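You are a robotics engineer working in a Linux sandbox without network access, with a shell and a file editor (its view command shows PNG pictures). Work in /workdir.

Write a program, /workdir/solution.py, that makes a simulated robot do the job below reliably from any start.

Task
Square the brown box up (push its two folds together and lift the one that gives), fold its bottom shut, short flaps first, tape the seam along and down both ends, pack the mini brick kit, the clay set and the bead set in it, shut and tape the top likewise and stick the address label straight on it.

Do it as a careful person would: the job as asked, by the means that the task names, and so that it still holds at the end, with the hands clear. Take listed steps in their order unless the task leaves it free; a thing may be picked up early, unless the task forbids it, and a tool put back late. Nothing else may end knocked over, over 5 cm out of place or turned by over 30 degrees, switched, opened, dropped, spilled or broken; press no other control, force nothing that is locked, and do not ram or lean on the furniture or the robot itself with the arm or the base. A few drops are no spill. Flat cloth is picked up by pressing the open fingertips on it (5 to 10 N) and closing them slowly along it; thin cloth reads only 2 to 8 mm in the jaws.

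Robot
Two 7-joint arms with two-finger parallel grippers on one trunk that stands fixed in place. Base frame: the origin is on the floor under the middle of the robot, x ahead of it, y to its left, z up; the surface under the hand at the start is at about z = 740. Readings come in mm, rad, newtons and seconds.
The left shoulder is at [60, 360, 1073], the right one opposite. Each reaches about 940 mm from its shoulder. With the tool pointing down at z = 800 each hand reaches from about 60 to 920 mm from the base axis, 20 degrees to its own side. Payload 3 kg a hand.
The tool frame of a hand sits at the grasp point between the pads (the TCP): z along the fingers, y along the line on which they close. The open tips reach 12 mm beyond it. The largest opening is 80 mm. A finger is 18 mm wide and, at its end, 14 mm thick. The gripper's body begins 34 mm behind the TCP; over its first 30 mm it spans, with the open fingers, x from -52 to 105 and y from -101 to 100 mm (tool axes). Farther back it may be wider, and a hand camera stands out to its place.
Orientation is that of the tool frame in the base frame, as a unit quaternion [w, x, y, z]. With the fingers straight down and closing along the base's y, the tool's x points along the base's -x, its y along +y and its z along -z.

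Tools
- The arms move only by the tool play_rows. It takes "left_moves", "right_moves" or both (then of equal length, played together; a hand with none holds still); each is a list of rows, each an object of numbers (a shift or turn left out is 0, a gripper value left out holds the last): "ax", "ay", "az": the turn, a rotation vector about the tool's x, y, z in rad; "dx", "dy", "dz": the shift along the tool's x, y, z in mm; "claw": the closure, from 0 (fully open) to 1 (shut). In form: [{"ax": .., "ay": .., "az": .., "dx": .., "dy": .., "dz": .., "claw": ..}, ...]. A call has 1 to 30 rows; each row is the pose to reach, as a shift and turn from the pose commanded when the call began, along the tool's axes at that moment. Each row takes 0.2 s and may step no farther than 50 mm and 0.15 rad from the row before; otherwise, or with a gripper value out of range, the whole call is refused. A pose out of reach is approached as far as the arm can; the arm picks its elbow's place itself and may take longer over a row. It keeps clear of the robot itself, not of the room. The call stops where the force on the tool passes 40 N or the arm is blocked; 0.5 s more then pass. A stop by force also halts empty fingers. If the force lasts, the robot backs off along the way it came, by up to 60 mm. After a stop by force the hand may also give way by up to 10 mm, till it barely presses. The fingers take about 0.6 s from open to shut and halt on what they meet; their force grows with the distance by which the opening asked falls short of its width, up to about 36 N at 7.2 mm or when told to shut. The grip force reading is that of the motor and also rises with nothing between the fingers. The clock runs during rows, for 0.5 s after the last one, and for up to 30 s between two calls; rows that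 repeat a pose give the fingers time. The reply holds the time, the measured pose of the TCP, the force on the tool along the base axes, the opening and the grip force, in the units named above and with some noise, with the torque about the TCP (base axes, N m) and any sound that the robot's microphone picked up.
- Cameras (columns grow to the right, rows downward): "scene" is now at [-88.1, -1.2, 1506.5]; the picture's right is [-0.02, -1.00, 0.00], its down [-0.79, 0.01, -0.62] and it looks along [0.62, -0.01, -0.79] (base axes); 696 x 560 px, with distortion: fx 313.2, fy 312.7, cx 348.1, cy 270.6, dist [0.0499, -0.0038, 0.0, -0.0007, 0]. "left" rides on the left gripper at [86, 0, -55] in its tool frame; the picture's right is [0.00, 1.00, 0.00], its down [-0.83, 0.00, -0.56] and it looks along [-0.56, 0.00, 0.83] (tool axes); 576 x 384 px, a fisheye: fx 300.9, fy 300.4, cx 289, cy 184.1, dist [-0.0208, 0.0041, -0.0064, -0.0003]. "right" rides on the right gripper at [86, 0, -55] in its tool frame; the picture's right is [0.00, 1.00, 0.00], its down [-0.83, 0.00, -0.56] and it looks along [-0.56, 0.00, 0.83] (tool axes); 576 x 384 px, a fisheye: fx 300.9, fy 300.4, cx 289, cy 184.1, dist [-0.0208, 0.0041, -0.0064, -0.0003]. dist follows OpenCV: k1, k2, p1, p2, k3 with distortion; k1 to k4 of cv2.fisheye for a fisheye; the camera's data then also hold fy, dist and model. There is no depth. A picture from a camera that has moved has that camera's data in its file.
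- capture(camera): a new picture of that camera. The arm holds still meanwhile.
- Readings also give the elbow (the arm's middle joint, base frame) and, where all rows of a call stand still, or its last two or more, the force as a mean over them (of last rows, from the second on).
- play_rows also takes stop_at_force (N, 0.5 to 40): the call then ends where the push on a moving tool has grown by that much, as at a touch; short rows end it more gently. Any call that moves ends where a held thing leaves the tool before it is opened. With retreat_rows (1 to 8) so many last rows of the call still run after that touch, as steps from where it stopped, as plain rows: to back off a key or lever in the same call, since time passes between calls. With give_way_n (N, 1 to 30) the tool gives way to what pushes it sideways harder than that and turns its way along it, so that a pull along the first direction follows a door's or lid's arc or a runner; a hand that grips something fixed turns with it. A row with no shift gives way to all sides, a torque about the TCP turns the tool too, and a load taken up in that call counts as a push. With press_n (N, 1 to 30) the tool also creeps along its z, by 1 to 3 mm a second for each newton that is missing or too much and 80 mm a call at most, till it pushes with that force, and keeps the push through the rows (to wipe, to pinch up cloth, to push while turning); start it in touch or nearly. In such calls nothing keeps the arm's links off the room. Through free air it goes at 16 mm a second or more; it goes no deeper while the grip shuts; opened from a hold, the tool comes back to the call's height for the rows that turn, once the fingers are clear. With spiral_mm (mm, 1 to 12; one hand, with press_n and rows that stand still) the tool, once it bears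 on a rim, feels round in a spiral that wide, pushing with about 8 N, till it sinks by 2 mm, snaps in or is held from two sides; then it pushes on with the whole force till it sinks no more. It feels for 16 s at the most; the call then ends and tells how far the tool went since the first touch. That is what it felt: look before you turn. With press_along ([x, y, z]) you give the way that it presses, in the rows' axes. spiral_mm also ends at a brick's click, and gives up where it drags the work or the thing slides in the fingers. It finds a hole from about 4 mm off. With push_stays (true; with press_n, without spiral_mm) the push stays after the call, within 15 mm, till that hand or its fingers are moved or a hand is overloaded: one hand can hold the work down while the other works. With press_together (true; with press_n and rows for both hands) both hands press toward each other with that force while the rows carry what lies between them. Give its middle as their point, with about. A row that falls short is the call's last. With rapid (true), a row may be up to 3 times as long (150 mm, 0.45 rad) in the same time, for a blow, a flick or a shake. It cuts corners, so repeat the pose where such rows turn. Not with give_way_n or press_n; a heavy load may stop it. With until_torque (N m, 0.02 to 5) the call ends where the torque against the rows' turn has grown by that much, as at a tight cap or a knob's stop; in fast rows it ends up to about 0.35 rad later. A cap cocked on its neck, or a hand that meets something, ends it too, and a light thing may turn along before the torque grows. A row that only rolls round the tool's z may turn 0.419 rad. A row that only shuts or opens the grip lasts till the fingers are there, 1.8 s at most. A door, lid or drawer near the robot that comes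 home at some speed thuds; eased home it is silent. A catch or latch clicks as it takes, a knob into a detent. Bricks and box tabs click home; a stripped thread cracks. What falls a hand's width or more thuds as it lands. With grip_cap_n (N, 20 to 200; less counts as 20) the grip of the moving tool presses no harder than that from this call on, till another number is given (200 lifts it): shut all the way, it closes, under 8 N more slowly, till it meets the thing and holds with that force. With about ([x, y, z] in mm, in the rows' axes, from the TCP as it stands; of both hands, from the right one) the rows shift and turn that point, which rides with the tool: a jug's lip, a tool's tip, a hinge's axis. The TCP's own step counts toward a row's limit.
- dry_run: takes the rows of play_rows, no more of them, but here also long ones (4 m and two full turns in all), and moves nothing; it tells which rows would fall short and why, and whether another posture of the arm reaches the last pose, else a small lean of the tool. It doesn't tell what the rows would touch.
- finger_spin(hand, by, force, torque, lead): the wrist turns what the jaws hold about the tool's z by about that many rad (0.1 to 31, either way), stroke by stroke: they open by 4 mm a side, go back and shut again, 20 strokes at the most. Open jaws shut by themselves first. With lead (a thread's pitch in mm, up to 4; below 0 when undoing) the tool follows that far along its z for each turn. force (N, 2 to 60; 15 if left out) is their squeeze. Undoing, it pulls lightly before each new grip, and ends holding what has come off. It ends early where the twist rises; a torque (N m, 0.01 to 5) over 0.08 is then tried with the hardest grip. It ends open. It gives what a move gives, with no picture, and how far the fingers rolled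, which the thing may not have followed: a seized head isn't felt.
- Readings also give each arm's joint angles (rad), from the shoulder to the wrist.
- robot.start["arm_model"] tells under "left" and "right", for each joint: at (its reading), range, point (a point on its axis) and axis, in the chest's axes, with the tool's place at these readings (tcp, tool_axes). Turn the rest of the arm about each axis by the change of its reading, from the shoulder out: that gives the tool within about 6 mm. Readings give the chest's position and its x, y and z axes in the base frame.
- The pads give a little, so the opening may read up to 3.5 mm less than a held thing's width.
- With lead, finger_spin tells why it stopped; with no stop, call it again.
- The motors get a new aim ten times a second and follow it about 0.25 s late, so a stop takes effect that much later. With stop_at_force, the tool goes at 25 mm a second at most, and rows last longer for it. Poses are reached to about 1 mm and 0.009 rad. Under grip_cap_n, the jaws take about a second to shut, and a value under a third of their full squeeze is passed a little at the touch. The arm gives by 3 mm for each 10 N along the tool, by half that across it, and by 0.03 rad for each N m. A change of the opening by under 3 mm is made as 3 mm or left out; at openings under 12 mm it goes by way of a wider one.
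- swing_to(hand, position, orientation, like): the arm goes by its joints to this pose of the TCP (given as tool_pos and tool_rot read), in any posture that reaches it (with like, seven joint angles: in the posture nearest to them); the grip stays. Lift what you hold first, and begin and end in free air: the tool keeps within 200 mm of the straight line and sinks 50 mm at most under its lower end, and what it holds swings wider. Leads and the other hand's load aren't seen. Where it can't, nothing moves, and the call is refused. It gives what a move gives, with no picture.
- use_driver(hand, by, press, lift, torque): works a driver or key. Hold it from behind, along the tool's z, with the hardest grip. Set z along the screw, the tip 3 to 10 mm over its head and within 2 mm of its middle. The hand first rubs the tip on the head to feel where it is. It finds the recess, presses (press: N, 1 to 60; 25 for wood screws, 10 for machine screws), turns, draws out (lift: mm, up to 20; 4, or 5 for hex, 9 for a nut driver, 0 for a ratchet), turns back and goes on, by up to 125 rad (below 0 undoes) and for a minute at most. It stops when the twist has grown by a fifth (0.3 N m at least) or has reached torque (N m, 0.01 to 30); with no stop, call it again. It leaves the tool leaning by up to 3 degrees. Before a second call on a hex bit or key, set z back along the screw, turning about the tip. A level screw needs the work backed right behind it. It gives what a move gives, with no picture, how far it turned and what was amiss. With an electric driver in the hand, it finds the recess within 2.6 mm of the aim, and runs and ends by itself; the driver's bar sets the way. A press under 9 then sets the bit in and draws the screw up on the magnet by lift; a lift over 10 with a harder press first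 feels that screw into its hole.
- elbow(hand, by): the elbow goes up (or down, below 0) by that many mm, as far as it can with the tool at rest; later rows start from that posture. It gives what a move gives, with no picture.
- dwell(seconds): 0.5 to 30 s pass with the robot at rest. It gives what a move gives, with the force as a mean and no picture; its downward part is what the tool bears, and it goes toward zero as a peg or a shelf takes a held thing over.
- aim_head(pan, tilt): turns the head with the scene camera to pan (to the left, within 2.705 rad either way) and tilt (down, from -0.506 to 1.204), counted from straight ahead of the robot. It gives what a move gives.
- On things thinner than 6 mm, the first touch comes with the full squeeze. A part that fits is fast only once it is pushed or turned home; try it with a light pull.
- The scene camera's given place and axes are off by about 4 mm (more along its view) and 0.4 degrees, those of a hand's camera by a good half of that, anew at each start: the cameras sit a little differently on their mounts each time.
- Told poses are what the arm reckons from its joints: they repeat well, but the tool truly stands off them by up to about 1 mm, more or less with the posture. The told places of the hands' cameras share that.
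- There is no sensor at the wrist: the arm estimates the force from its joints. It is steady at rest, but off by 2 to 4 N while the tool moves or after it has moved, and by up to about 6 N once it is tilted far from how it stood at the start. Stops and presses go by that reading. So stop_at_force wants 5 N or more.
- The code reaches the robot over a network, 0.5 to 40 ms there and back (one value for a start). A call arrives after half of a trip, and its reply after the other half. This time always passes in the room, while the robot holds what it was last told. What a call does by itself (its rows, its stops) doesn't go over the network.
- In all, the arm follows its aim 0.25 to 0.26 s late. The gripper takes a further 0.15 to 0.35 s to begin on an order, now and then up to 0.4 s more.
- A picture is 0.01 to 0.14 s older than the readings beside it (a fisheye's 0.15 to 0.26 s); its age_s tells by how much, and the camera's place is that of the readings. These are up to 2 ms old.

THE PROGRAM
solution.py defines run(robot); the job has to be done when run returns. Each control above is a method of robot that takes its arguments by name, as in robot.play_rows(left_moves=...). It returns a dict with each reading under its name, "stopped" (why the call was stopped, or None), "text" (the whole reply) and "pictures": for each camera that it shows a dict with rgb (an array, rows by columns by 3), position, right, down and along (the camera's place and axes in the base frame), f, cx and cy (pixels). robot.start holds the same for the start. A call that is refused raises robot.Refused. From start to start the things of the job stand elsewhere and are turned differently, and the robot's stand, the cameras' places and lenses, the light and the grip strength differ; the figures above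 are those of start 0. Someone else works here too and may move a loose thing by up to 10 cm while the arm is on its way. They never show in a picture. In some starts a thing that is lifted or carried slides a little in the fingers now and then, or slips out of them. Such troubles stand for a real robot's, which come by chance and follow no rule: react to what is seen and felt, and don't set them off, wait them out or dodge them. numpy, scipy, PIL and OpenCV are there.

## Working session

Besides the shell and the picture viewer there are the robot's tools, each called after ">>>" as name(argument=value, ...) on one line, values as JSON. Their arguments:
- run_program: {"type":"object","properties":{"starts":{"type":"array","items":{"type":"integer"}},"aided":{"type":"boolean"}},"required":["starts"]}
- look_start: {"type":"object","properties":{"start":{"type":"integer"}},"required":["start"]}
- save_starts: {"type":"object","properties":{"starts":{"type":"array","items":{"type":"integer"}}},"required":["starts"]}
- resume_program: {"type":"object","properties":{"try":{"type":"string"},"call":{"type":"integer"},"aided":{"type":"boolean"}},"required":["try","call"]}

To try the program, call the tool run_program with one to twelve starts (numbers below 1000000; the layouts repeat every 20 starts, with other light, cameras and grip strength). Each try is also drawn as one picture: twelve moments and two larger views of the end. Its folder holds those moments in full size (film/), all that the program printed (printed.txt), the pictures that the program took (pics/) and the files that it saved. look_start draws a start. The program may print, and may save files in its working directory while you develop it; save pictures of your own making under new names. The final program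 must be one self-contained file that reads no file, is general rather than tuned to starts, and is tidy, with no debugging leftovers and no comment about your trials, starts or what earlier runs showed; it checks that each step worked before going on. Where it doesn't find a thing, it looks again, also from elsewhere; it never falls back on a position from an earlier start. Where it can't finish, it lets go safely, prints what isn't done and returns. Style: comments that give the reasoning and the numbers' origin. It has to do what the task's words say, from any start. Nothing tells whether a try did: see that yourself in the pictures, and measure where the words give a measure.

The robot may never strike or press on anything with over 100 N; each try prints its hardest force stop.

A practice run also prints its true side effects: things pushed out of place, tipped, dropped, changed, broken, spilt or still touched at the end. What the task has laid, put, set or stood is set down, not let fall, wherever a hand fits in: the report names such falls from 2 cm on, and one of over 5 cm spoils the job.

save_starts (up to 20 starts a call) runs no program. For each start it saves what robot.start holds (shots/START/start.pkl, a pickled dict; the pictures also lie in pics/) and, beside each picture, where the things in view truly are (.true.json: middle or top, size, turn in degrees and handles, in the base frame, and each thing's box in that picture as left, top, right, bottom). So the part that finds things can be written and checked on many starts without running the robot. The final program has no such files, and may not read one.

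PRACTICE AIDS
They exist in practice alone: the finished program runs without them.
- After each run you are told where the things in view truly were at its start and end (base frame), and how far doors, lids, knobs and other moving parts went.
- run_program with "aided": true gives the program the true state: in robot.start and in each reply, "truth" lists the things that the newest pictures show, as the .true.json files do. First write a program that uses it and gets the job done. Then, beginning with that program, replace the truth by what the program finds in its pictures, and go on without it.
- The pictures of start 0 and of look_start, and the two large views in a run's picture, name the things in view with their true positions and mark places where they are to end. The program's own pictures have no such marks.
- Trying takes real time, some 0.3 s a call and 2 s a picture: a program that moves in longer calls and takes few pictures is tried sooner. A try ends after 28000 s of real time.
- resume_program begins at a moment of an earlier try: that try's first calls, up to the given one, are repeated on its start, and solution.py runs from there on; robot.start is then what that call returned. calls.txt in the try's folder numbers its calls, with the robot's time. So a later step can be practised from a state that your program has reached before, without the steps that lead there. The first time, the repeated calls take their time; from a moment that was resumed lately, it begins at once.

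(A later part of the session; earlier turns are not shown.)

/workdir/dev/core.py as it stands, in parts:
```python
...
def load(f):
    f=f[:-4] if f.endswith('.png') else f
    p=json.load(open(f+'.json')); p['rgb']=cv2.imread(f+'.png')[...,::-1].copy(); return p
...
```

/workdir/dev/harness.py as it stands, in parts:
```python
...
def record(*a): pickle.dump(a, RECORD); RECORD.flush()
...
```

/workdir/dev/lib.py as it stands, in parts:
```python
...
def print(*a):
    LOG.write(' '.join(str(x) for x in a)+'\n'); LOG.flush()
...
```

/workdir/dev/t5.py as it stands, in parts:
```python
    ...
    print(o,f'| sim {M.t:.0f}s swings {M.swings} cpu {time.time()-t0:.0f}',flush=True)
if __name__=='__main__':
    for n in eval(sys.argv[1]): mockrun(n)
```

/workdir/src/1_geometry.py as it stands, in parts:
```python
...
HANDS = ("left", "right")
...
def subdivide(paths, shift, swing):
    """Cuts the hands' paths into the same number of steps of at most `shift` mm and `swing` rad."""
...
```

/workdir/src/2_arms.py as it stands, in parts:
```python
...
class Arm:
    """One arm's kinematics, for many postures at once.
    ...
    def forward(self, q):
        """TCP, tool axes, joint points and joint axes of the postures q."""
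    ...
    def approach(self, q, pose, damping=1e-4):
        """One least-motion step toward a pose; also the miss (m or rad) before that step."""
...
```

```bash
cd /workdir; sed -n 346,700p src/8_*
```

```text
    # ------------------------------------------------------------------------------ the flaps
    def fold_short_flaps(self):
        """Folds both short flaps in as far as there is room under them, so that they stay down."""
        rig, empty = self.rig, self.box.tilt == 180
        if not empty:
            self.see_box()
        track = SHORT_TRACK + (DEEP_TRACK if empty else [(34, -16)])
        self.approach(lambda: both(short_flaps(self.box, track)), 0)
        poses = short_flaps(self.box, track)
        rig.move(both(poses[:2]), 25)
        rig.move(both(poses[2:]), 6)
        rig.call("dwell", seconds=1.5)
        rig.move(both(poses[:6:-1] + short_flaps(self.box, [(35, 0), (35, 60)])), 12)
        self.box.flaps[self.box.upper][:2] = 95 if empty else 67

    def hold_down(self, hand, pose, force, first=-3.0):
        """Lowers a hand toward pose(0) till it presses with that force.  It has to get there, within 5 mm."""
        rig, depth = self.rig, first
        while depth < 12:
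            rig.go({hand: pose(depth)})
            missing = force - (rig.force(hand)[2] - self.unloaded[hand])
            if missing < 1.5:
                break
            depth += np.clip(0.25 * missing, 1, 2.5)  # the arm gives by about 0.25 mm a newton
        if abs(rig.pose(hand)[0][2] - pose(0)[0][2]) > 5:
            raise Trouble("the flaps do not lie flat")
        return depth

    def unload(self, *hands):
        """Notes what the hands' force readings are in free air."""
        self.unloaded.update({hand: self.rig.force(hand)[2] for hand in hands})

    def press_far_flap(self):
        self.hold_down("right", lambda depth: far_flap(self.box, [(46, 14 - depth)])[0], 16, 6)

    def fold_long_flaps(self):
        rig = self.rig

        def left_first():
            """The left arm keeps its posture till the tape is on, so it chooses first."""
            rig.untangle(["right"])
            rig.enter(shutting(self.box, self.gun.place), 0, hands=["left"])
            return ["left"]

        self.see_box()
        self.approach(lambda: long_flaps(self.box), {"left": 0, "right": 0.7}, left_first)
        left, right = long_flaps(self.box).values()
        if self.box.splayed:
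            count = len(SCOOP_TRACK) + 1
            rig.go({"left": left[1]}, 8)
            rig.move({"right": right[:3]}, 30)
            self.unload("right")
            rig.move({"right": right[3:count]}, 8)
            self.press_far_flap()
            rig.move({"left": left[count:count + 3]}, 25)
            self.unload("left")
            self.take_over(left[count + 3:])
        else:
            count = len(LONG_TRACK)
            rig.move({"left": left[:2], "right": right[:2]}, 25)
            self.unload(*HANDS)
            rig.move({"left": left[2:count], "right": right[2:count]}, 6)
            self.press_far_flap()
            self.take_over(left[count:])

    def take_over(self, way):
        """The left hand brings the near flap down and takes the far one over from the right hand."""
        rig, box = self.rig, self.box
        rig.move({"left": way}, 8)
        depth = self.hold_down("left", lambda depth: near_flap(box, 90, depth), 15)
        rig.go({"right": shifted(rig.aim["right"], Z * 45 + box.v * 25)}, 12)
        self.hold_down("left", lambda depth: near_flap(box, 90, depth), 19, depth)
        box.flaps[box.upper] = 90
        # The box may have crept meanwhile, and tape takes only within about 15 mm of the seam.
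        rig.enter({"right": [shifted(vantage(box.place, "right"), (70, 110, 30))]}, 0.2)
        seen, match = box.refit(rig.look("scene", "right"), spread=6.0, loose=0.5)
        if match > 0.5:
            self.box = seen

    # ------------------------------------------------------------------------------ taping
    def take_gun(self, paths, staying=()):
        """Grips the gun by its handle, in a posture from which the right arm can follow paths()."""
        rig = self.rig
        for _ in range(5):
            rig.enter(paths(), 0.2, [hand for hand in HANDS if hand not in staying], staying)
            rig.go({"right": grasp_at(self.gun.place, (GUN_GRIP + Z * 110, lean(X)))})
            before = self.gun.place
            if not self.gun.find(rig.look("right")):
                rig.rise(["right"])
                self.gun.find(rig.look("right", "scene"))
                continue
            if apart(self.gun.place, before) > 18:
                continue
            pose = grasp_at(self.gun.place, GUN_GRASP)
            with contextlib.suppress(Stopped):
                rig.go({"right": shifted(pose, Z * 40)})
                rig.go({"right": pose}, 10)
                if self.astride(self.gun, "right"):
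                    rig.grip("right", 1)
                    if abs(rig.opening("right") - 22) < 4:
                        self.gun_home = self.gun.place if self.gun_home is None else self.gun_home
                        self.held["right"] = grasp_at(self.gun_home, GUN_GRASP)
                        return
                    rig.grip("right", 0.2)
        raise Trouble("the tape gun could not be picked up")

    def fetch_gun(self):
        self.take_gun(lambda: taping(self.box, self.gun.place), ["left"])

    def roller(self, along, up, facing, pitch, depth):
        """The gun's roller on the point (along, up) of a face, the hand aimed `depth` mm past it.

        `facing` is the way the face looks: 0 toward +u, 90 up, 180 toward -u.
        """
        normal = self.box.u * cosd(facing) + Z * sind(facing)
        return {"right": shifted(gun_pose(self.box, along, up, pitch), normal * (ROLLER_RADIUS - depth))}

    def gun_load(self):
        """Force and torque on the gun hand, each in units of its reading's scatter (1.3 N, 0.12 N m), and its opening."""
        return np.r_[self.rig.force("right") / 1.3, self.rig.torque("right") / 0.12, self.rig.opening("right")]

    def roller_push(self, facing):
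        """The push on the roller that best explains the change in force and torque.

        A weak grip is prised open by 4 N across the gun and then pushes no harder, so opening counts as push too.
        """
        normal, change = self.box.u * cosd(facing) + Z * sind(facing), self.gun_load() - self.rest
        lever = self.rig.aim["right"][1] @ GUN_GRASP[1].T @ (GUN_ROLLER - GUN_GRIP) / 1000
        per_newton = np.r_[normal / 1.3, np.cross(lever, normal) / 0.12]
        return change[:6] @ per_newton / (per_newton @ per_newton) + 2.5 * max(change[6] - 0.1, 0)

    def roll(self, stations, facing, start, force=7):
        """Feels for a face from the depth `start` on, then rolls through stations (along, up, pitch) with 7 N.

        The hand gives by 0.25 mm a newton, and by 1.1 mm more when the push is across the 190 mm long gun.
        """
        rig, depth = self.rig, start

        def give(pitch):
            return 0.25 + 1.1 * cosd(pitch + facing - 80) ** 2

        along, up, pitch = stations[0]
        for _ in range(14):
            rig.go(self.roller(along, up, facing, pitch, depth), 9)
            if self.roller_push(facing) > 5:
                break
            depth += max(1.2, 2 * give(pitch))
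        else:
            raise Trouble("the tape gun did not meet the box")
        touch = depth - give(pitch) * self.roller_push(facing)
        for along, up, pitch in stations:
            depth = touch + force * give(pitch)
            rig.go(self.roller(along, up, facing, pitch, depth), 9)
            touch += np.clip((force - self.roller_push(facing)) * give(pitch) * 0.5, -2, 1.2)
        return touch

    def start_tape(self):
        """Lays the tape up the first end and far enough along the seam to hold the flaps."""
        rig = self.rig
        way = {hand: path[2:] for hand, path in taping(self.box, self.gun.place).items()}
        rig.go({"right": way["right"][0]}, 25)
        rig.enter(way, hands=["right"], staying=["left"])
        rig.go({"right": way["right"][1]}, 40)
        rig.move(both([self.roller(-HALF_LONG, -LEG, 0, 92, depth) for depth in (-30, -10)]), 25)
        self.check_grip("right", self.gun)
        self.rest, rig.sounds = self.gun_load(), ""
        touch = self.roll([(-HALF_LONG, up, 92) for up in np.linspace(-LEG, -4, 5)], 0, -6)
        if "rip" not in rig.sounds:  # tape rips off the roll only where it takes
            rig.go(self.roller(-HALF_LONG, -4, 0, 92, -30), 15)
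            raise Trouble("the tape did not take on the box's end")
        # Pressed round the corner, the roller would catch on the ends of the long flaps.
        rig.move(both([self.roller(-HALF_LONG, -3, 0, 92, touch)]
                      + [self.roller(touch - HALF_LONG, 0, facing, 92 - facing / 4, -1) for facing in (10, 35, 62, 90)]), 6)
        self.touch = self.roll([(along, 0, 68) for along in (-117, -110, -103, -96)], 90, -0.5, 10)

    def make_way(self):
        """The tape holds the flaps now, so the left hand moves off the seam and only keeps the box in place."""
        rig, box = self.rig, self.box
        rig.move({"left": [shifted(rig.aim["left"], Z * 16), beside_seam(box, 18), beside_seam(box, 8)]}, 12)
        self.unload("left")
        self.hold_down("left", lambda depth: beside_seam(box, -depth), 16)

    def finish_tape(self):
        rig = self.rig
        touch = self.roll([(along, 0, np.interp(along, (-96, 118), (68, 40))) for along in np.linspace(-96, 118, 13)],
                          90, self.touch + 2, 9)
        rig.move(both([self.roller(HALF_LONG, -touch, facing, 40 - (facing - 90) / 6, -depth)
                       for facing, depth in ((90, 0), (115, 1), (145, 3), (180, 4))] + [self.roller(HALF_LONG, -10, 180, 25, -4)]), 6)
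        self.rest, rig.sounds = self.gun_load(), ""
        self.touch = self.roll([(HALF_LONG, up, 25) for up in np.linspace(-10, -LEG, 5)], 180, -2)

    def cut_tape(self):
        """Tips the gun till its blade cuts.  Tape rips off the roll only while it takes, so that sound is the check."""
        rig, box = self.rig, self.box
        laid, rig.sounds = "rip" in rig.sounds, ""
        for pitch in range(30, 66, 5):
            rig.go(self.roller(HALF_LONG, -LEG, 180, pitch, self.touch + 4))
            if "snap" in rig.sounds or self.roller_push(180) > 12:
                break
        rig.go(self.roller(HALF_LONG, -LEG, 180, pitch, -40), 12)
        rig.go({"right": gun_pose(box, 180, 80, 55)}, 30)
        rig.go({"left": beside_seam(box, 60)}, 15)
        if not laid:
            raise Trouble("the tape did not take all the way")

    def return_gun(self):
        """Puts the gun back where it was taken from, also when it has fallen on the way."""
        if self.gun_home is None:
            return
        home = grasp_at(self.gun_home, GUN_GRASP)
        if "right" not in self.held and apart(self.gun.place, self.gun_home) > 25:
            self.take_gun(lambda: alone("right", [grasp_at(self.gun.place, GUN_GRASP), raised(home, 900), home]))
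        if "right" in self.held:
            self.check_grip("right", self.gun)
            self.set_down("right", home, 42, 900)
            self.gun.place = self.gun_home
        self.gun_home = None

    # ------------------------------------------------------------------------------ the label
    def peel_label(self):
        """Takes the label off its feeder.  Gives the hand that holds it and the way round that hand is."""
        rig = self.rig
        self.see_box()
        for _ in range(5):
            hand, side = max(itertools.product(HANDS, (1, -1)), key=lambda grip: (grip[0] == "left") * 0.01 + min(
                self.plan.ease(alone(grip[0], peeling(self.label.place, grip[1]))), 0.1))
            way = peeling(self.label.place, side)
            rig.enter(alone(hand, way), 0.6)
            rig.go({hand: way[0]})
            if not self.still_there(self.label, hand):
                continue
            way = peeling(self.label.place, side)
            rig.move({hand: way[:4]}, 12)
            rig.grip(hand, 1)
            rig.move({hand: way[4:7]}, 8)
            rig.move({hand: way[7:]}, 25)
            rig.look(hand)
            return hand, side
        raise Trouble("the label could not be taken off its feeder")

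    def stick_label(self):
        rig = self.rig
        hand, side = self.peel_label()
        way = laying(self.box, hand, side)
        rig.enter(alone(hand, way))
        rig.move({hand: way[:2]}, 30)
        rig.move({hand: way[2:8]}, 6)
        rig.call("dwell", seconds=1)
        rig.grip(hand, 0.9)
        rig.move({hand: way[8:]}, 5)

    def press_label(self):
        """Dabs the label on all over with 10 N.  A stroke would drag the box along."""
        rig, box = self.rig, self.box

        def way(hand, end):
            return alone(hand, [on_label(box, end, along, height) for along, height in ((0, 25), (-45, 0), (45, 0))])

        hand, end = max(itertools.product(HANDS, (1, -1)), key=lambda grip: self.plan.ease(way(*grip)))
        rig.enter(way(hand, end), 0.5)
        rig.move({hand: [on_label(box, end, 0, height) for height in (25, 6)]}, 25)
        self.unload(hand)
        depth = self.hold_down(hand, lambda depth: on_label(box, end, 0, -depth), 10)
        for claw, stops in ((0.5, (-24, -46, 24, 46)), (0.95, (38, 0, -38))):
            rig.go({hand: shifted(rig.aim[hand], Z * 10)}, 10)
            rig.grip(hand, claw)
            for along in stops:
                rig.move({hand: [raised(rig.aim[hand], box.top[2] + 20)]
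                          + [on_label(box, end, along, height) for height in (8, 4, 2, 0, -depth / 2, -depth, -depth)]}, 12)
        rig.go({hand: shifted(rig.aim[hand], Z * 40)}, 20)

    def check_label(self):
        self.see_box()
        box = self.box
        stuck = Thing("address label", "white", [self.label.shape[0] + Z * (2 * HALF_HIGH - FEEDER_HEIGHT)])
        stuck.place = goal = vec(*label_middle(box)[:2], box.place[2])
        if not stuck.find(self.rig.look("scene", *HANDS)) or norm((stuck.place - goal)[:2]) > 25:
            raise Trouble("the label is not seen in its place on the box")
        if abs(wrap(stuck.place[2] - goal[2], 180)) > 5:
            raise Trouble("the label is not straight")

    # ------------------------------------------------------------------------------ the whole
    def stages(self):
        """What has to be done, and the steps that do it.  A stage that fails is begun again."""
        tape = [self.fold_long_flaps, self.fetch_gun, self.start_tape, self.make_way, self.finish_tape, self.cut_tape]
        return [("find the things", [self.survey]),
                ("square the box up", [self.reach_folds, self.open_up, self.set_creases]),
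                ("turn its bottom up", [self.turn_bottom_up]),
                ("fold the bottom's short flaps", [self.fold_short_flaps]),
                ("shut and tape the bottom", tape), ("put the tape gun back", [self.return_gun]),
                ("lay the box down", [self.lay_down]), ("stand it up", [self.stand_up]),
                ("draw it near", [self.bring_near]), ("open its top wide", [self.splay]),
                *[(f"pack the {name}", [self.pack_set]) for name in SETS],
                ("fold the top's short flaps", [self.fold_short_flaps]),
                ("shut and tape the top", tape), ("put the tape gun back", [self.return_gun]),
                ("stick the label on", [self.stick_label]),
                ("press the label on", [self.press_label, self.check_label])]

    def clear_hands(self):
        """Lifts the hands off the work, puts back what they hold and opens them."""
        rig = self.rig
        for hand in HANDS:
            with contextlib.suppress(Trouble, rig.robot.Refused):
                rig.go({hand: shifted(rig.pose(hand), Z * 30)}, 10)
                rig.rise([hand])
                if hand in self.held and rig.opening(hand) > 8:
                    self.set_down(hand, self.held[hand], 14, 900)
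                self.let_go(hand, 80)

    def look_again(self):
        """After a failure nothing is taken to be where it was."""
        self.search([self.gun] + [self.flat] * (self.box is None))
        self.return_gun()
        if self.box:
            self.see_box(loose=25)
        self.search(self.sets)

    def work(self):
        stages = self.stages()
        for done, (what, steps) in enumerate(stages):
            for attempt in range(3):
                try:
                    if attempt:
                        self.look_again()
                    for step in steps:
                        step()
                    break
                except (Trouble, self.rig.robot.Refused) as trouble:
                    print(f"Could not {what}: {trouble}.")
                    self.clear_hands()
            else:
                print("Not done: " + "; ".join(what for what, _ in stages[done:]) + ".")
                return
        print("The box is packed, taped and labelled.")


def run(robot):
    Job(robot).work()
```

```bash
cd /workdir; cat dev/harness.py; cat dev/build.py; cat dev/replay.py; ls runs | tail -12; ls runs/047_start38
```

```text
# ================================================================================== DEV HARNESS
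import pickle, base64, time, traceback, sys, builtins
np.set_printoptions(suppress=True, precision=1, linewidth=220)
LOG = open('log.txt', 'w')
def log(*a):
    LOG.write(' '.join(str(x) for x in a).replace('np.float64', '') + '\n'); LOG.flush()
class Proxy:
    def __init__(s, robot, n, T):
        s.r = robot; s.n = n; s.T = T; s.Refused = robot.Refused; s.start = dict(robot.start); s.note(s.start); s.clock = s.start.get('clock', 0); s.last = s.start
    def note(s, r):
        for t in r.get('truth') or []: s.T[t['name']] = t
    def __getattr__(s, name):
        f = getattr(s.r, name)
        def g(**k):
            fr = sys._getframe(1); where = []
            while fr:
                if fr.f_code.co_name not in ('call', 'g', '<lambda>', 'run', '<module>', 'move', 'go') and fr.f_locals.get('self').__class__.__name__ in ('Job', 'Rig'): where.append(fr.f_code.co_name)
                fr = fr.f_back
            try: r = f(**k)
            except s.r.Refused as e:
                log('   REFUSED', name, e); raise
            s.n += 1
            for t in r.get('truth') or []:
                old = s.T.get(t['name'])
                if old and t['name'] in ('red tape gun', 'mini brick kit', 'clay set', 'bead set', 'label feeder', 'brown box'):
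                    d = norm(np.subtract(t['centre'], old['centre'])); rr = r if 'left_tool_pos' in r else s.last
                    near = min(norm(np.subtract(rr[h + '_tool_pos'], old['centre'])) for h in HANDS)
                    if d > 15 and max(rr[h + '_finger_force'] for h in HANDS) < 4 and (t['name'] != 'brown box' or max(norm(rr[h + '_ft_force']) for h in HANDS) < 6 and where[:1] not in (['carry'], ['open_up'], ['set_creases'])):
                        log(f"   MOVED {t['name']} {old['centre']} -> {t['centre']} yaw {old['yaw']}->{t['yaw']} tilt {t.get('tilt')} hand at {near:.0f}")
            s.note(r)
            if name == 'play_rows' and 'left_joint angles' in s.last: record('rows', k, {h: (s.last[h + '_joint angles'], r[h + '_joint angles'], s.rig.aim[h]) for h in HANDS}, r['stopped'] or 'out of reach' in r['text'])
            if name == 'dry_run':
                log(f'  #{s.n} dry', *k, r['text'][:330] if 'short' in r['text'] else 'ok'); return r
            if name == 'capture': log(f'  #{s.n} capture', k['camera']); return r
            s.clock = r['clock']; s.last = r
            o = f"  #{s.n} {r['clock']:.0f}s {where[0] if where else ''}{'' if name == 'play_rows' else ' ' + name}"
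            for h in HANDS:
                if h + '_moves' in k or k.get('hand') == h or norm(r[h + '_ft_force']) > 6:
                    o += f" {h[0].upper()}{np.round(r[h + '_tool_pos']).astype(int)} F{np.round(r[h + '_ft_force']).astype(int)} w{r[h + '_grip_width']:.1f}"
                    if norm(r[h + '_wrist_torque']) > .45: o += f" T{np.array(r[h + '_wrist_torque'])}"
            for t in r.get('truth') or []:
                for h in HANDS:
                    if t['name'] in ('red tape gun', 'mini brick kit', 'clay set', 'bead set', 'address label') and r[h + '_finger_force'] > 4:
                        w, x, y, z = r[h + '_tool_rot']; d = (np.array(t['centre']) - r[h + '_tool_pos']) @ Rotation.from_quat([x, y, z, w]).as_matrix()
                        if norm(d) < 90: o += f" {t['name'][-3:]}@{np.round(d).astype(int)} y{t['yaw']:.0f} t{t.get('tilt', 0):.0f} g{r[h + '_finger_force']:.0f}"
            (cl, rl), (cr, rr) = (s.arms[h].balls(np.array([r[h + '_joint angles']])) for h in HANDS); d = cdist(cl[0], cr[0]) - rl[:, None] - rr
            bad = r['stopped'] or 'out of reach' in r['text']
            if d.min() < 40 or bad: o += f" gap{d.min():.0f}{tuple(int(x) for x in np.unravel_index(d.argmin(), d.shape))}"
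            if bad or name == 'swing_to': o += ''.join(f" q{h[0]}{np.array(r[h + '_joint angles'])}" for h in HANDS if bad or h == k['hand'])
            if r['stopped']: o += ' STOP ' + str(r['stopped'])
            for line in r['text'].splitlines():
                if line.startswith('heard') or 'out of reach' in line: o += ' | ' + line[:420]
            log(o + ' ' + s.brief())
            return r
        return g
    def brief(s):
        if 'brown box left wall' not in s.T: return ''
        T = s.T; o = f"box{np.round(T['brown box']['centre']).astype(int)} y{T['brown box']['yaw']:.0f} w{T['brown box left wall']['now']:.0f} "
        for end in ('bottom', 'top'):
            o += end[0] + ','.join(f"{T[k]['now']:.0f}" if k in T else '?' for k in (f'brown box {w} {end} flap' for w in ('left', 'right', 'back', 'front'))) + ' '
        o = o.replace('  ', ' ')
        if o == getattr(s, 'said', None): return ''
        s.said = o; return o
    def box_place(s):
        T = s.T
        if not all(f'brown box {w} wall' in T for w in ('back',)): return None
        a, b = np.array(T['brown box']['centre']), np.array(T['brown box back wall']['centre'])
        return np.r_[(a + b) / 2, T['brown box']['yaw'], T['brown box']['tilt']]
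TRUE_NAMES = {'brown box': 'brown box', 'brick kit': 'mini brick kit', 'tape gun': 'red tape gun', 'leaflet': 'box leaflet'}
def true_place(k, g):
    c = vec(*g['centre'][:2], g['yaw'])
    if k == 'brown box': c[:2] += 85 * heading(c[2])[:2]; c[2] += 180
    if k == 'box leaflet': c[2] += 90; c[:2] -= 92 * heading(c[2])[:2]
    if k == 'address label': c[2] += 270
    return c
RECORD = open('record.pkl', 'wb')
def record(*a): pickle.dump(a, RECORD); RECORD.flush()
def instrument(P):
    v0 = View.__init__
    def init(self, pic, balls, cast=None, shift=0.0):
        v0(self, pic, balls, cast, shift); self.n = P.n; record('view', P.n, {k: v for k, v in pic.items() if k != 'rgb'}, balls, cast, shift)
    View.__init__ = init
    f0 = Thing.find
    def find(self, views):
        record('find', self.name, self.place, [v.n for v in views], dict(P.T))
        t = time.process_time(); ok = f0(self, views); k = TRUE_NAMES.get(self.name, self.name); o = f'  find {self.name}: {self.place if ok else "NO"} ({time.process_time() - t:.1f}s)'
        if ok and k in P.T:
            e = self.place - true_place(k, P.T[k]); e[2] = wrap(e[2], 180); o += f' err {e}'
        log(o); return ok
    Thing.find = find
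    r0 = Box.refit
    def refit(self, views, *a, **k):
        record('refit', freeze(self), [v.n for v in views], a, k, dict(P.T))
        box, match = r0(self, views, *a, **k)
        log(f'  refit {self.place} -> {box.place} skew {box.skew:.1f} flaps {box.flaps.round()} match {match:.2f} true {P.box_place()}'); return box, match
    Box.refit = refit
def run(robot):
    state = pickle.loads(base64.b64decode(RESUME)) if RESUME else None
    P = Proxy(robot, state['n'] if state else 0, state['T'] if state else {})
    if state:
        P.start.update({k: v for k, v in state['last'].items() if k not in P.start}); P.start['arm_model'] = state['arm_model']
    job = Job(P); P.rig = job.rig; P.arms = job.rig.arms; instrument(P)
    if state:
        job.__dict__.update(thaw(state['job'])); job.rig.aim, job.rig.casts, job.rig.first = state['aim'], state['casts'], state['first']; job.rig.shifts = state.get('shifts', {})
    first = state['k'] if state else 0; marks = {}; stages0 = job.stages; skip = [first]
    class Halt(BaseException): pass
    def mark(k):
        marks.setdefault(k, pickle.dumps(dict(k=k, n=P.n, T=P.T, job=freeze({a: b for a, b in job.__dict__.items() if a not in ('rig', 'stages', 'clear_hands')}), aim=job.rig.aim, casts=job.rig.casts, shifts=job.rig.shifts, first=job.rig.first,
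                                     arm_model=P.start['arm_model'], last={a: b for a, b in P.last.items() if a not in ('pictures', 'truth')})))
        pickle.dump(marks, open('marks.pkl', 'wb'))
    def wrapped(k, step):
        def f():
            if k < skip[0]: return
            skip[0] = 0; t = time.process_time(); mark(k)
            if k >= STOP: raise Halt
            log(f'== {k} {step.__name__} (call {P.n}, {P.clock:.0f}s)')
            try: step()
            except Exception as e:
                log(traceback.format_exc()); builtins.print(f'[{k} {step.__name__} call {P.n}]', end=' ')
                if not RETRY: builtins.print(repr(e)); raise Halt
                raise
            log(f'   cpu {time.process_time() - t:.1f}')
        return f
    count = itertools.count()
    job.stages = lambda: [(what, [wrapped(next(count), step) for step in steps]) for what, steps in stages0()]
    try: job.work(); mark(next(count))
    except Halt: pass
    except Exception: log(traceback.format_exc()); builtins.print(traceback.format_exc()[-400:])
    if 'after' in globals(): after(job, P)
    log(f'== end (call {P.n}, {P.clock:.0f}s)')
def freeze(o):
    if isinstance(o, dict): return {k: freeze(v) for k, v in o.items()}
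    if isinstance(o, list): return [freeze(v) for v in o]
    if type(o).__name__ in ('Thing', 'Label', 'Leaflet', 'Box', 'FlatBox'): return {'__class__': type(o).__name__, **o.__dict__}
    return o
def thaw(o):
    if isinstance(o, list): return [thaw(v) for v in o]
    if isinstance(o, dict) and '__class__' in o:
        if o['__class__'] == 'Box': return Box(o['place'], o['tilt'], o['flaps'], o['skew'])
        n = o['name']
        t = FlatBox() if n == 'brown box' else Label() if o['__class__'] == 'Label' else Leaflet() if o['__class__'] == 'Leaflet' else set_of(n) if n in SETS else Thing(n, o['colour'], o['shape'], o['body'])
        t.place = o['place']; return t
    if isinstance(o, dict): return {k: thaw(v) for k, v in o.items()}
    return o
"""build.py [stop=K] [from=runs/NNN_startN:K] [extra=file] [final]"""
import sys,glob,pickle,base64,os
a=dict((x.split('=')+[''])[:2] for x in sys.argv[1:])
s='\n\n'.join(open(f).read().rstrip('\n')+'\n' for f in sorted(glob.glob('/workdir/src/[1-9]_*.py')))
if 'final' not in a:
    res=None
    if 'from' in a:
        d,k=a['from'].split(':'); d=d if d.startswith('runs') else 'runs/'+d
        m=pickle.load(open(f'/workdir/{d}/marks.pkl','rb'))[int(k)]; m=pickle.dumps({**pickle.loads(m),**({'k':int(a['k'])} if 'k' in a else {})}); res=base64.b64encode(m).decode(); print('resume',d,'call',pickle.loads(m)['n'])
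    s+=open('/workdir/dev/harness.py').read()+f"RESUME={res!r}\nSTOP={a.get('stop',99)}\nRETRY={a.get('retry',1)}\n"
    if 'extra' in a: s+=open(a['extra']).read()
compile(s,'solution.py','exec'); open('/workdir/solution.py','w').write(s); os.system('date +%T')
"""Mock robot set to a checkpoint: J, M = at('025_start7', 6)"""
exec(open('/workdir/dev/mock.py').read())
H=open('/workdir/dev/harness.py').read(); exec(H[H.index('def freeze'):])
def at(run,k):
    s=pickle.loads(pickle.load(open(f'/workdir/runs/{run}/marks.pkl','rb'))[k]); M=Mock(int(run.split('start')[1]))
    M.start=dict(s['last'],arm_model=s['arm_model']); M.arms={h:Arm(M.start,h) for h in HANDS}; M.q={h:np.array([s['last'][h+'_joint angles']]) for h in HANDS}; M.cmd=dict(s['aim'])
    J=Job(M); J.__dict__.update(thaw(s['job'])); J.rig.aim,J.rig.first=dict(s['aim']),s['first']; J.see_box=lambda *a,**k:0
    return J,M
def gap(M):
    (cl,rl),(cr,rr)=(M.arms[h].balls(M.q[h]) for h in HANDS); d=cdist(cl[0],cr[0])-rl[:,None]-rr; i,j=np.unravel_index(d.argmin(),d.shape); return round(d.min()),int(i),int(j),cl[0][i].round(),cr[0][j].round()
044_start24
044_start27
044_start38
045_start27
046_start22
046_start24
046_start27
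046_start38
047_start27
047_start29
047_start35
047_start38
calls.txt
film
film.png
log.txt
marks.pkl
pics
printed.txt
record.pkl
solution.py
```

```bash
cd /workdir; cat > dev/n1.py <<'E'
import glob,pickle,sys,numpy as np
exec(open('/workdir/src/1_geometry.py').read()); exec(open('/workdir/src/2_arms.py').read())
np.set_printoptions(suppress=True,precision=2,linewidth=220)
D=[]
for d in sorted(glob.glob('/workdir/runs/*/record.pkl')):
    if int(d.split('/')[3][:3])<47: continue
    run=d.split('/')[3]
    m=pickle.loads(pickle.load(open(d.replace('record','marks'),'rb'))[min(pickle.load(open(d.replace('record','marks'),'rb')))])
    start=dict(m['last'],arm_model=m['arm_model']); arms={h:Arm(start,h) for h in HANDS}
    f=open(d,'rb')
    while 1:
        try: r=pickle.load(f)
        except EOFError: break
        if r[0]!='rows': continue
        _,k,qs,bad=r
        for h in HANDS:
            q0,q1,aim=qs[h]
            rows=k.get(h+'_moves')
            if rows is None: continue
            poses=[(aim[0]+aim[1]@[x['dx'],x['dy'],x['dz']], aim[1]@Rotation.from_rotvec([x['ax'],x['ay'],x['az']]).as_matrix()) for x in rows]
            D.append(dict(run=run,h=h,arm=arms[h],q0=np.array(q0),q1=np.array(q1),aim=aim,poses=poses,bad=bad))
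def null(arm,q):
    tcp,R,p,a=arm.forward(q[None]); J=np.concatenate([np.cross(a,tcp[:,None]-p)/1000,a],2)[0].T
    u,s,vt=np.linalg.svd(J); return vt[-1],s
if __name__=='__main__':
    print(len(D))
    E=[]
    for d in D:
        if d['bad']: continue
        arm=d['arm']; P=subdivide({'h':[d['aim']]+d['poses']},12,0.04)['h']
        q=d['q0'][None]
        for p in P:
            q=arm.approach(q,p)[0]
        q=arm.approach(q,P[-1])[0][0]
        n,s=null(arm,d['q1']); d['e']=(d['q1']-q)@n; d['n']=n; d['qm']=q; d['len']=np.abs(d['q1']-d['q0']).sum()
        E.append(d)
    e=np.array([abs(d['e']) for d in E]); print(np.percentile(e,[50,75,90,95,99,100]))
    for d in sorted(E,key=lambda d:-abs(d['e']))[:45]:
        print(d['run'][-2:],d['h'][0],len(d['poses']),'q0',d['q0'],'q1',d['q1'],'err',d['q1']-d['qm'])
E
OMP_NUM_THREADS=1 python dev/n1.py
```

```text
1633
[0.   0.01 0.02 0.03 0.14 2.47]
35 r 11 q0 [ 0.67 -1.31 -0.87  2.59 -0.85  1.38  0.07] q1 [-0.09  0.27 -0.2   2.65  1.87  0.2  -2.32] err [-0.96  1.52  1.77 -0.07  3.79 -0.62 -2.64]
35 r 11 q0 [ 0.67 -1.31 -0.87  2.6  -0.85  1.38  0.08] q1 [-0.09  0.27 -0.21  2.66  1.87  0.2  -2.31] err [-0.95  1.52  1.77 -0.07  3.79 -0.62 -2.64]
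29 r 7 q0 [ 0.53 -1.33 -1.41  2.98 -0.7   0.87 -1.33] q1 [ 0.04 -0.16 -0.31  2.94  1.35  0.72 -2.86] err [-0.85  0.89  1.59 -0.04  2.35  0.33 -1.55]
29 l 18 q0 [-0.78 -1.28  1.83  2.16  1.51  0.85 -0.14] q1 [-0.56 -0.83  2.14  2.45  0.73  0.21  1.05] err [-0.32  0.67  0.26  0.09 -0.79 -0.6   0.41]
35 l 18 q0 [-0.83 -1.29  1.83  2.09  1.54  0.87 -0.26] q1 [-0.6  -0.82  2.18  2.44  0.94  0.14  0.73] err [-0.34  0.65  0.29  0.07 -0.67 -0.61  0.29]
38 r 17 q0 [ 1.07 -1.12 -1.59  2.69 -1.37  1.16 -1.33] q1 [ 1.01 -0.24 -0.88  2.91 -1.41  0.88 -0.55] err [-0.48  0.5   0.53  0.01  0.22 -0.51 -0.02]
38 l 7 q0 [-0.44 -0.91  1.77  2.28  2.06  0.33 -1.73] q1 [-0.8  -0.94  2.13  2.03  2.49  0.22 -2.17] err [-0.16  0.24  0.16 -0.07  0.14 -0.18 -0.37]
35 r 4 q0 [-2.21  1.24  2.15  2.94 -0.94  1.35  1.25] q1 [-2.29  0.84  2.08  3.01 -0.97  0.9   1.2 ] err [-0.14 -0.24  0.17  0.03  0.2  -0.23 -0.13]
35 l 30 q0 [-0.6  -0.82  2.18  2.44  0.94  0.14  0.73] q1 [-0.78 -0.79  1.96  2.26  0.12  0.17  0.59] err [-0.05  0.1   0.02  0.02 -0.34 -0.03  0.25]
38 l 7 q0 [-0.55 -0.88  1.86  2.22  1.89  0.18 -1.5 ] q1 [-0.85 -1.03  2.15  1.96  2.32  0.13 -1.85] err [-0.12  0.16  0.12 -0.06  0.11 -0.14 -0.27]
38 l 4 q0 [-0.34 -1.06  1.39  2.25  1.41  0.58 -1.06] q1 [-0.55 -0.88  1.86  2.22  1.89  0.18 -1.5 ] err [-0.08  0.24  0.12 -0.04 -0.01 -0.22 -0.15]
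38 l 4 q0 [-0.25 -1.03  1.35  2.3   1.52  0.62 -1.28] q1 [-0.44 -0.91  1.77  2.28  2.06  0.33 -1.73] err [-0.05  0.2   0.08 -0.03  0.01 -0.17 -0.14]
35 r 20 q0 [-2.29  0.84  2.08  3.01 -0.97  0.9   1.2 ] q1 [-1.89  0.29  1.82  2.96 -0.84  0.36  1.24] err [-0.1  -0.07  0.12  0.02  0.14 -0.07 -0.1 ]
29 l 26 q0 [ 1.7   0.33 -1.05  2.06  0.36  0.95  0.06] q1 [ 1.46  0.45 -0.73  2.07  0.44  0.77  0.06] err [-0.13 -0.07  0.14  0.01 -0.12 -0.04  0.08]
29 l 30 q0 [-0.56 -0.83  2.14  2.45  0.73  0.21  1.05] q1 [-0.72 -0.81  1.91  2.28  0.1   0.26  0.71] err [-0.02  0.06  0.01  0.01 -0.16 -0.01  0.11]
29 r 16 q0 [ 0.86 -0.29 -0.96  2.05 -0.25  1.62 -0.  ] q1 [ 0.65 -1.51 -0.97  2.79 -0.43  1.17 -1.1 ] err [-0.06  0.09  0.03  0.01  0.09 -0.05 -0.08]
29 r 20 q0 [-2.12  0.79  2.01  2.95 -0.98  0.89  1.16] q1 [-1.64  0.32  1.64  2.9  -0.89  0.4   1.22] err [-0.04 -0.05  0.05  0.01  0.09 -0.05 -0.07]
38 l 8 q0 [ 0.31 -0.01  0.14  1.89  0.15  1.58  0.42] q1 [0.72 0.3  0.3  1.51 0.2  1.52 0.99] err [ 0.08 -0.01 -0.09  0.    0.02  0.   -0.01]
29 l 6 q0 [-0.71 -1.18  1.25  2.01  1.09  1.32 -0.03] q1 [-0.74 -1.25  1.71  2.18  1.42  0.93 -0.12] err [-0.01  0.07  0.03  0.   -0.04 -0.06  0.  ]
35 r 3 q0 [-1.02  0.13  0.66  2.38  0.37  1.96 -0.59] q1 [-1.12  0.16  0.71  2.39  0.31  1.96 -0.64] err [-0.08  0.02  0.07 -0.01 -0.    0.01 -0.02]
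35 l 12 q0 [-0.69 -1.38  1.93  2.82  2.39  0.54 -2.3 ] q1 [-0.91 -1.48  2.    2.67  2.54  0.62 -2.44] err [-0.03  0.07 -0.02 -0.01  0.   -0.04 -0.06]
35 r 2 q0 [-1.05 -0.11  0.6   2.3   0.29  2.24 -0.45] q1 [-1.12 -0.16  0.66  2.25  0.3   2.33 -0.47] err [-0.07 -0.    0.07 -0.   -0.    0.   -0.01]
27 r 3 q0 [-0.5   0.1  -0.09  2.54  0.01  0.52 -0.79] q1 [-0.94  0.32  0.41  2.56  0.94  0.1  -1.68] err [-0.06  0.01  0.06  0.   -0.03 -0.02  0.02]
38 r 4 q0 [ 0.71 -1.4  -1.2   2.21 -0.35  1.7  -2.04] q1 [ 0.66 -1.41 -1.51  2.37 -0.56  1.5  -2.21] err [-0.01  0.06 -0.01  0.02  0.04 -0.04 -0.04]
29 l 10 q0 [0.12 0.02 0.39 1.85 0.16 1.57 0.48] q1 [-0.31 -0.1   0.02  1.99 -0.09  1.59 -0.28] err [-0.07  0.    0.06 -0.    0.01  0.   -0.01]
29 l 13 q0 [ 0.81  0.69 -0.65  1.36  1.29  2.45 -0.88] q1 [ 1.67  0.18 -1.21  1.78  0.31  1.61  0.41] err [ 0.05  0.02 -0.06 -0.    0.02  0.01 -0.02]
29 r 4 q0 [ 0.65 -1.51 -0.97  2.79 -0.43  1.17 -1.1 ] q1 [ 0.53 -1.33 -1.41  2.98 -0.7   0.87 -1.33] err [-0.01  0.04  0.02  0.01  0.05 -0.03 -0.03]
29 l 6 q0 [0.3  0.02 0.2  1.85 0.16 1.58 0.48] q1 [ 0.58 -0.28  0.53  2.24 -0.06  0.94  0.77] err [ 0.05  0.01 -0.05 -0.   -0.02  0.    0.02]
29 l 3 q0 [-2.2  -1.34  2.42  0.85  0.78  1.16 -1.19] q1 [-2.2  -1.27  2.45  0.9   0.73  1.17 -1.18] err [-0.02  0.01  0.05 -0.   -0.05 -0.01  0.01]
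35 l 6 q0 [0.34 0.07 0.21 1.8  0.17 1.58 0.53] q1 [ 0.63 -0.23  0.48  2.21 -0.07  0.91  0.65] err [ 0.05  0.01 -0.04 -0.   -0.02  0.01  0.02]
29 l 14 q0 [ 1.2  -0.13 -0.63  2.11  0.45  1.02 -1.47] q1 [ 1.18  0.17 -0.62  1.7   0.28  1.61  0.52] err [ 0.04  0.01 -0.05 -0.    0.01  0.01 -0.  ]
29 r 1 q0 [-0.86  0.16  0.73  2.73  1.56  0.69 -3.36] q1 [-0.9   0.2   0.78  2.73  1.57  0.67 -3.38] err [-0.05  0.    0.04  0.   -0.01 -0.01  0.  ]
35 r 4 q0 [-0.64  0.16  0.52  2.78  1.64  0.73 -3.44] q1 [-0.74 -0.33  0.49  2.86  1.33  1.03 -3.04] err [-0.05 -0.01  0.05 -0.    0.    0.01  0.  ]
29 l 2 q0 [ 1.78  0.09 -1.14  1.87  0.08  1.24  0.23] q1 [ 1.78  0.19 -1.16  1.99  0.2   1.08  0.15] err [ 0.04  0.02 -0.04 -0.    0.02  0.   -0.01]
38 l 6 q0 [-0.06  0.54  1.15  1.51 -0.18  1.57  1.09] q1 [-0.98 -0.03  1.41  1.88  0.17  1.58  0.4 ] err [-0.05 -0.01  0.05 -0.    0.01 -0.   -0.01]
35 r 6 q0 [ 0.55  0.3  -0.5   2.2   0.49  1.4  -2.89] q1 [ 0.53 -0.04 -0.49  1.96  0.35  1.85 -2.61] err [-0.05 -0.    0.04  0.    0.   -0.   -0.  ]
38 r 5 q0 [ 0.45  0.26 -0.79  1.55  0.07  1.74 -0.36] q1 [ 0.46 -0.29 -0.85  2.08 -0.33  1.6  -0.29] err [ 0.04 -0.02 -0.03  0.01 -0.01  0.01  0.02]
29 r 21 q0 [-0.84  0.48  0.73  1.84  0.48  1.92 -1.16] q1 [-0.86  0.16  0.73  2.73  1.56  0.69 -3.36] err [ 0.04 -0.01 -0.04 -0.   -0.    0.01 -0.  ]
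27 r 21 q0 [-0.33  0.07  0.41  1.83  0.29  1.9  -2.67] q1 [-0.28  0.07  0.37  1.72  0.01  1.71  0.1 ] err [ 0.04  0.   -0.04 -0.    0.   -0.    0.  ]
35 r 7 q0 [-1.16  0.38  0.54  2.37  0.09  1.84 -0.84] q1 [-1.05 -0.11  0.6   2.3   0.29  2.24 -0.45] err [ 0.04  0.01 -0.04 -0.   -0.   -0.    0.01]
35 r 4 q0 [-0.13 -0.11 -0.21  2.89  0.97  0.16 -1.48] q1 [-0.53 -0.58  0.04  2.9   0.38  0.62 -0.96] err [-0.03 -0.    0.03 -0.    0.03  0.01 -0.02]
35 r 4 q0 [ 0.55  0.3  -0.47  2.26  0.51  1.32 -2.9 ] q1 [ 0.58  0.34 -0.49  2.27  0.55  1.3  -2.93] err [ 0.03  0.   -0.04 -0.    0.01  0.02 -0.01]
29 l 9 q0 [ 1.16  0.73 -0.36  1.98  1.41  0.63 -2.16] q1 [ 1.22  0.01 -0.65  2.23  0.65  0.84 -1.68] err [-0.04 -0.    0.04  0.   -0.   -0.    0.  ]
38 l 3 q0 [-1.54  0.01  1.99  1.88  0.14  1.58  0.43] q1 [-1.69  0.6   2.29  2.17 -0.21  1.66  0.77] err [ 0.03  0.02 -0.02  0.   -0.02  0.    0.02]
35 r 20 q0 [ 0.53 -0.04 -0.49  1.96  0.35  1.85 -2.61] q1 [ 0.41  0.02 -0.33  1.77  0.03  1.7   0.08] err [-0.04  0.    0.04 -0.   -0.01 -0.    0.  ]
```

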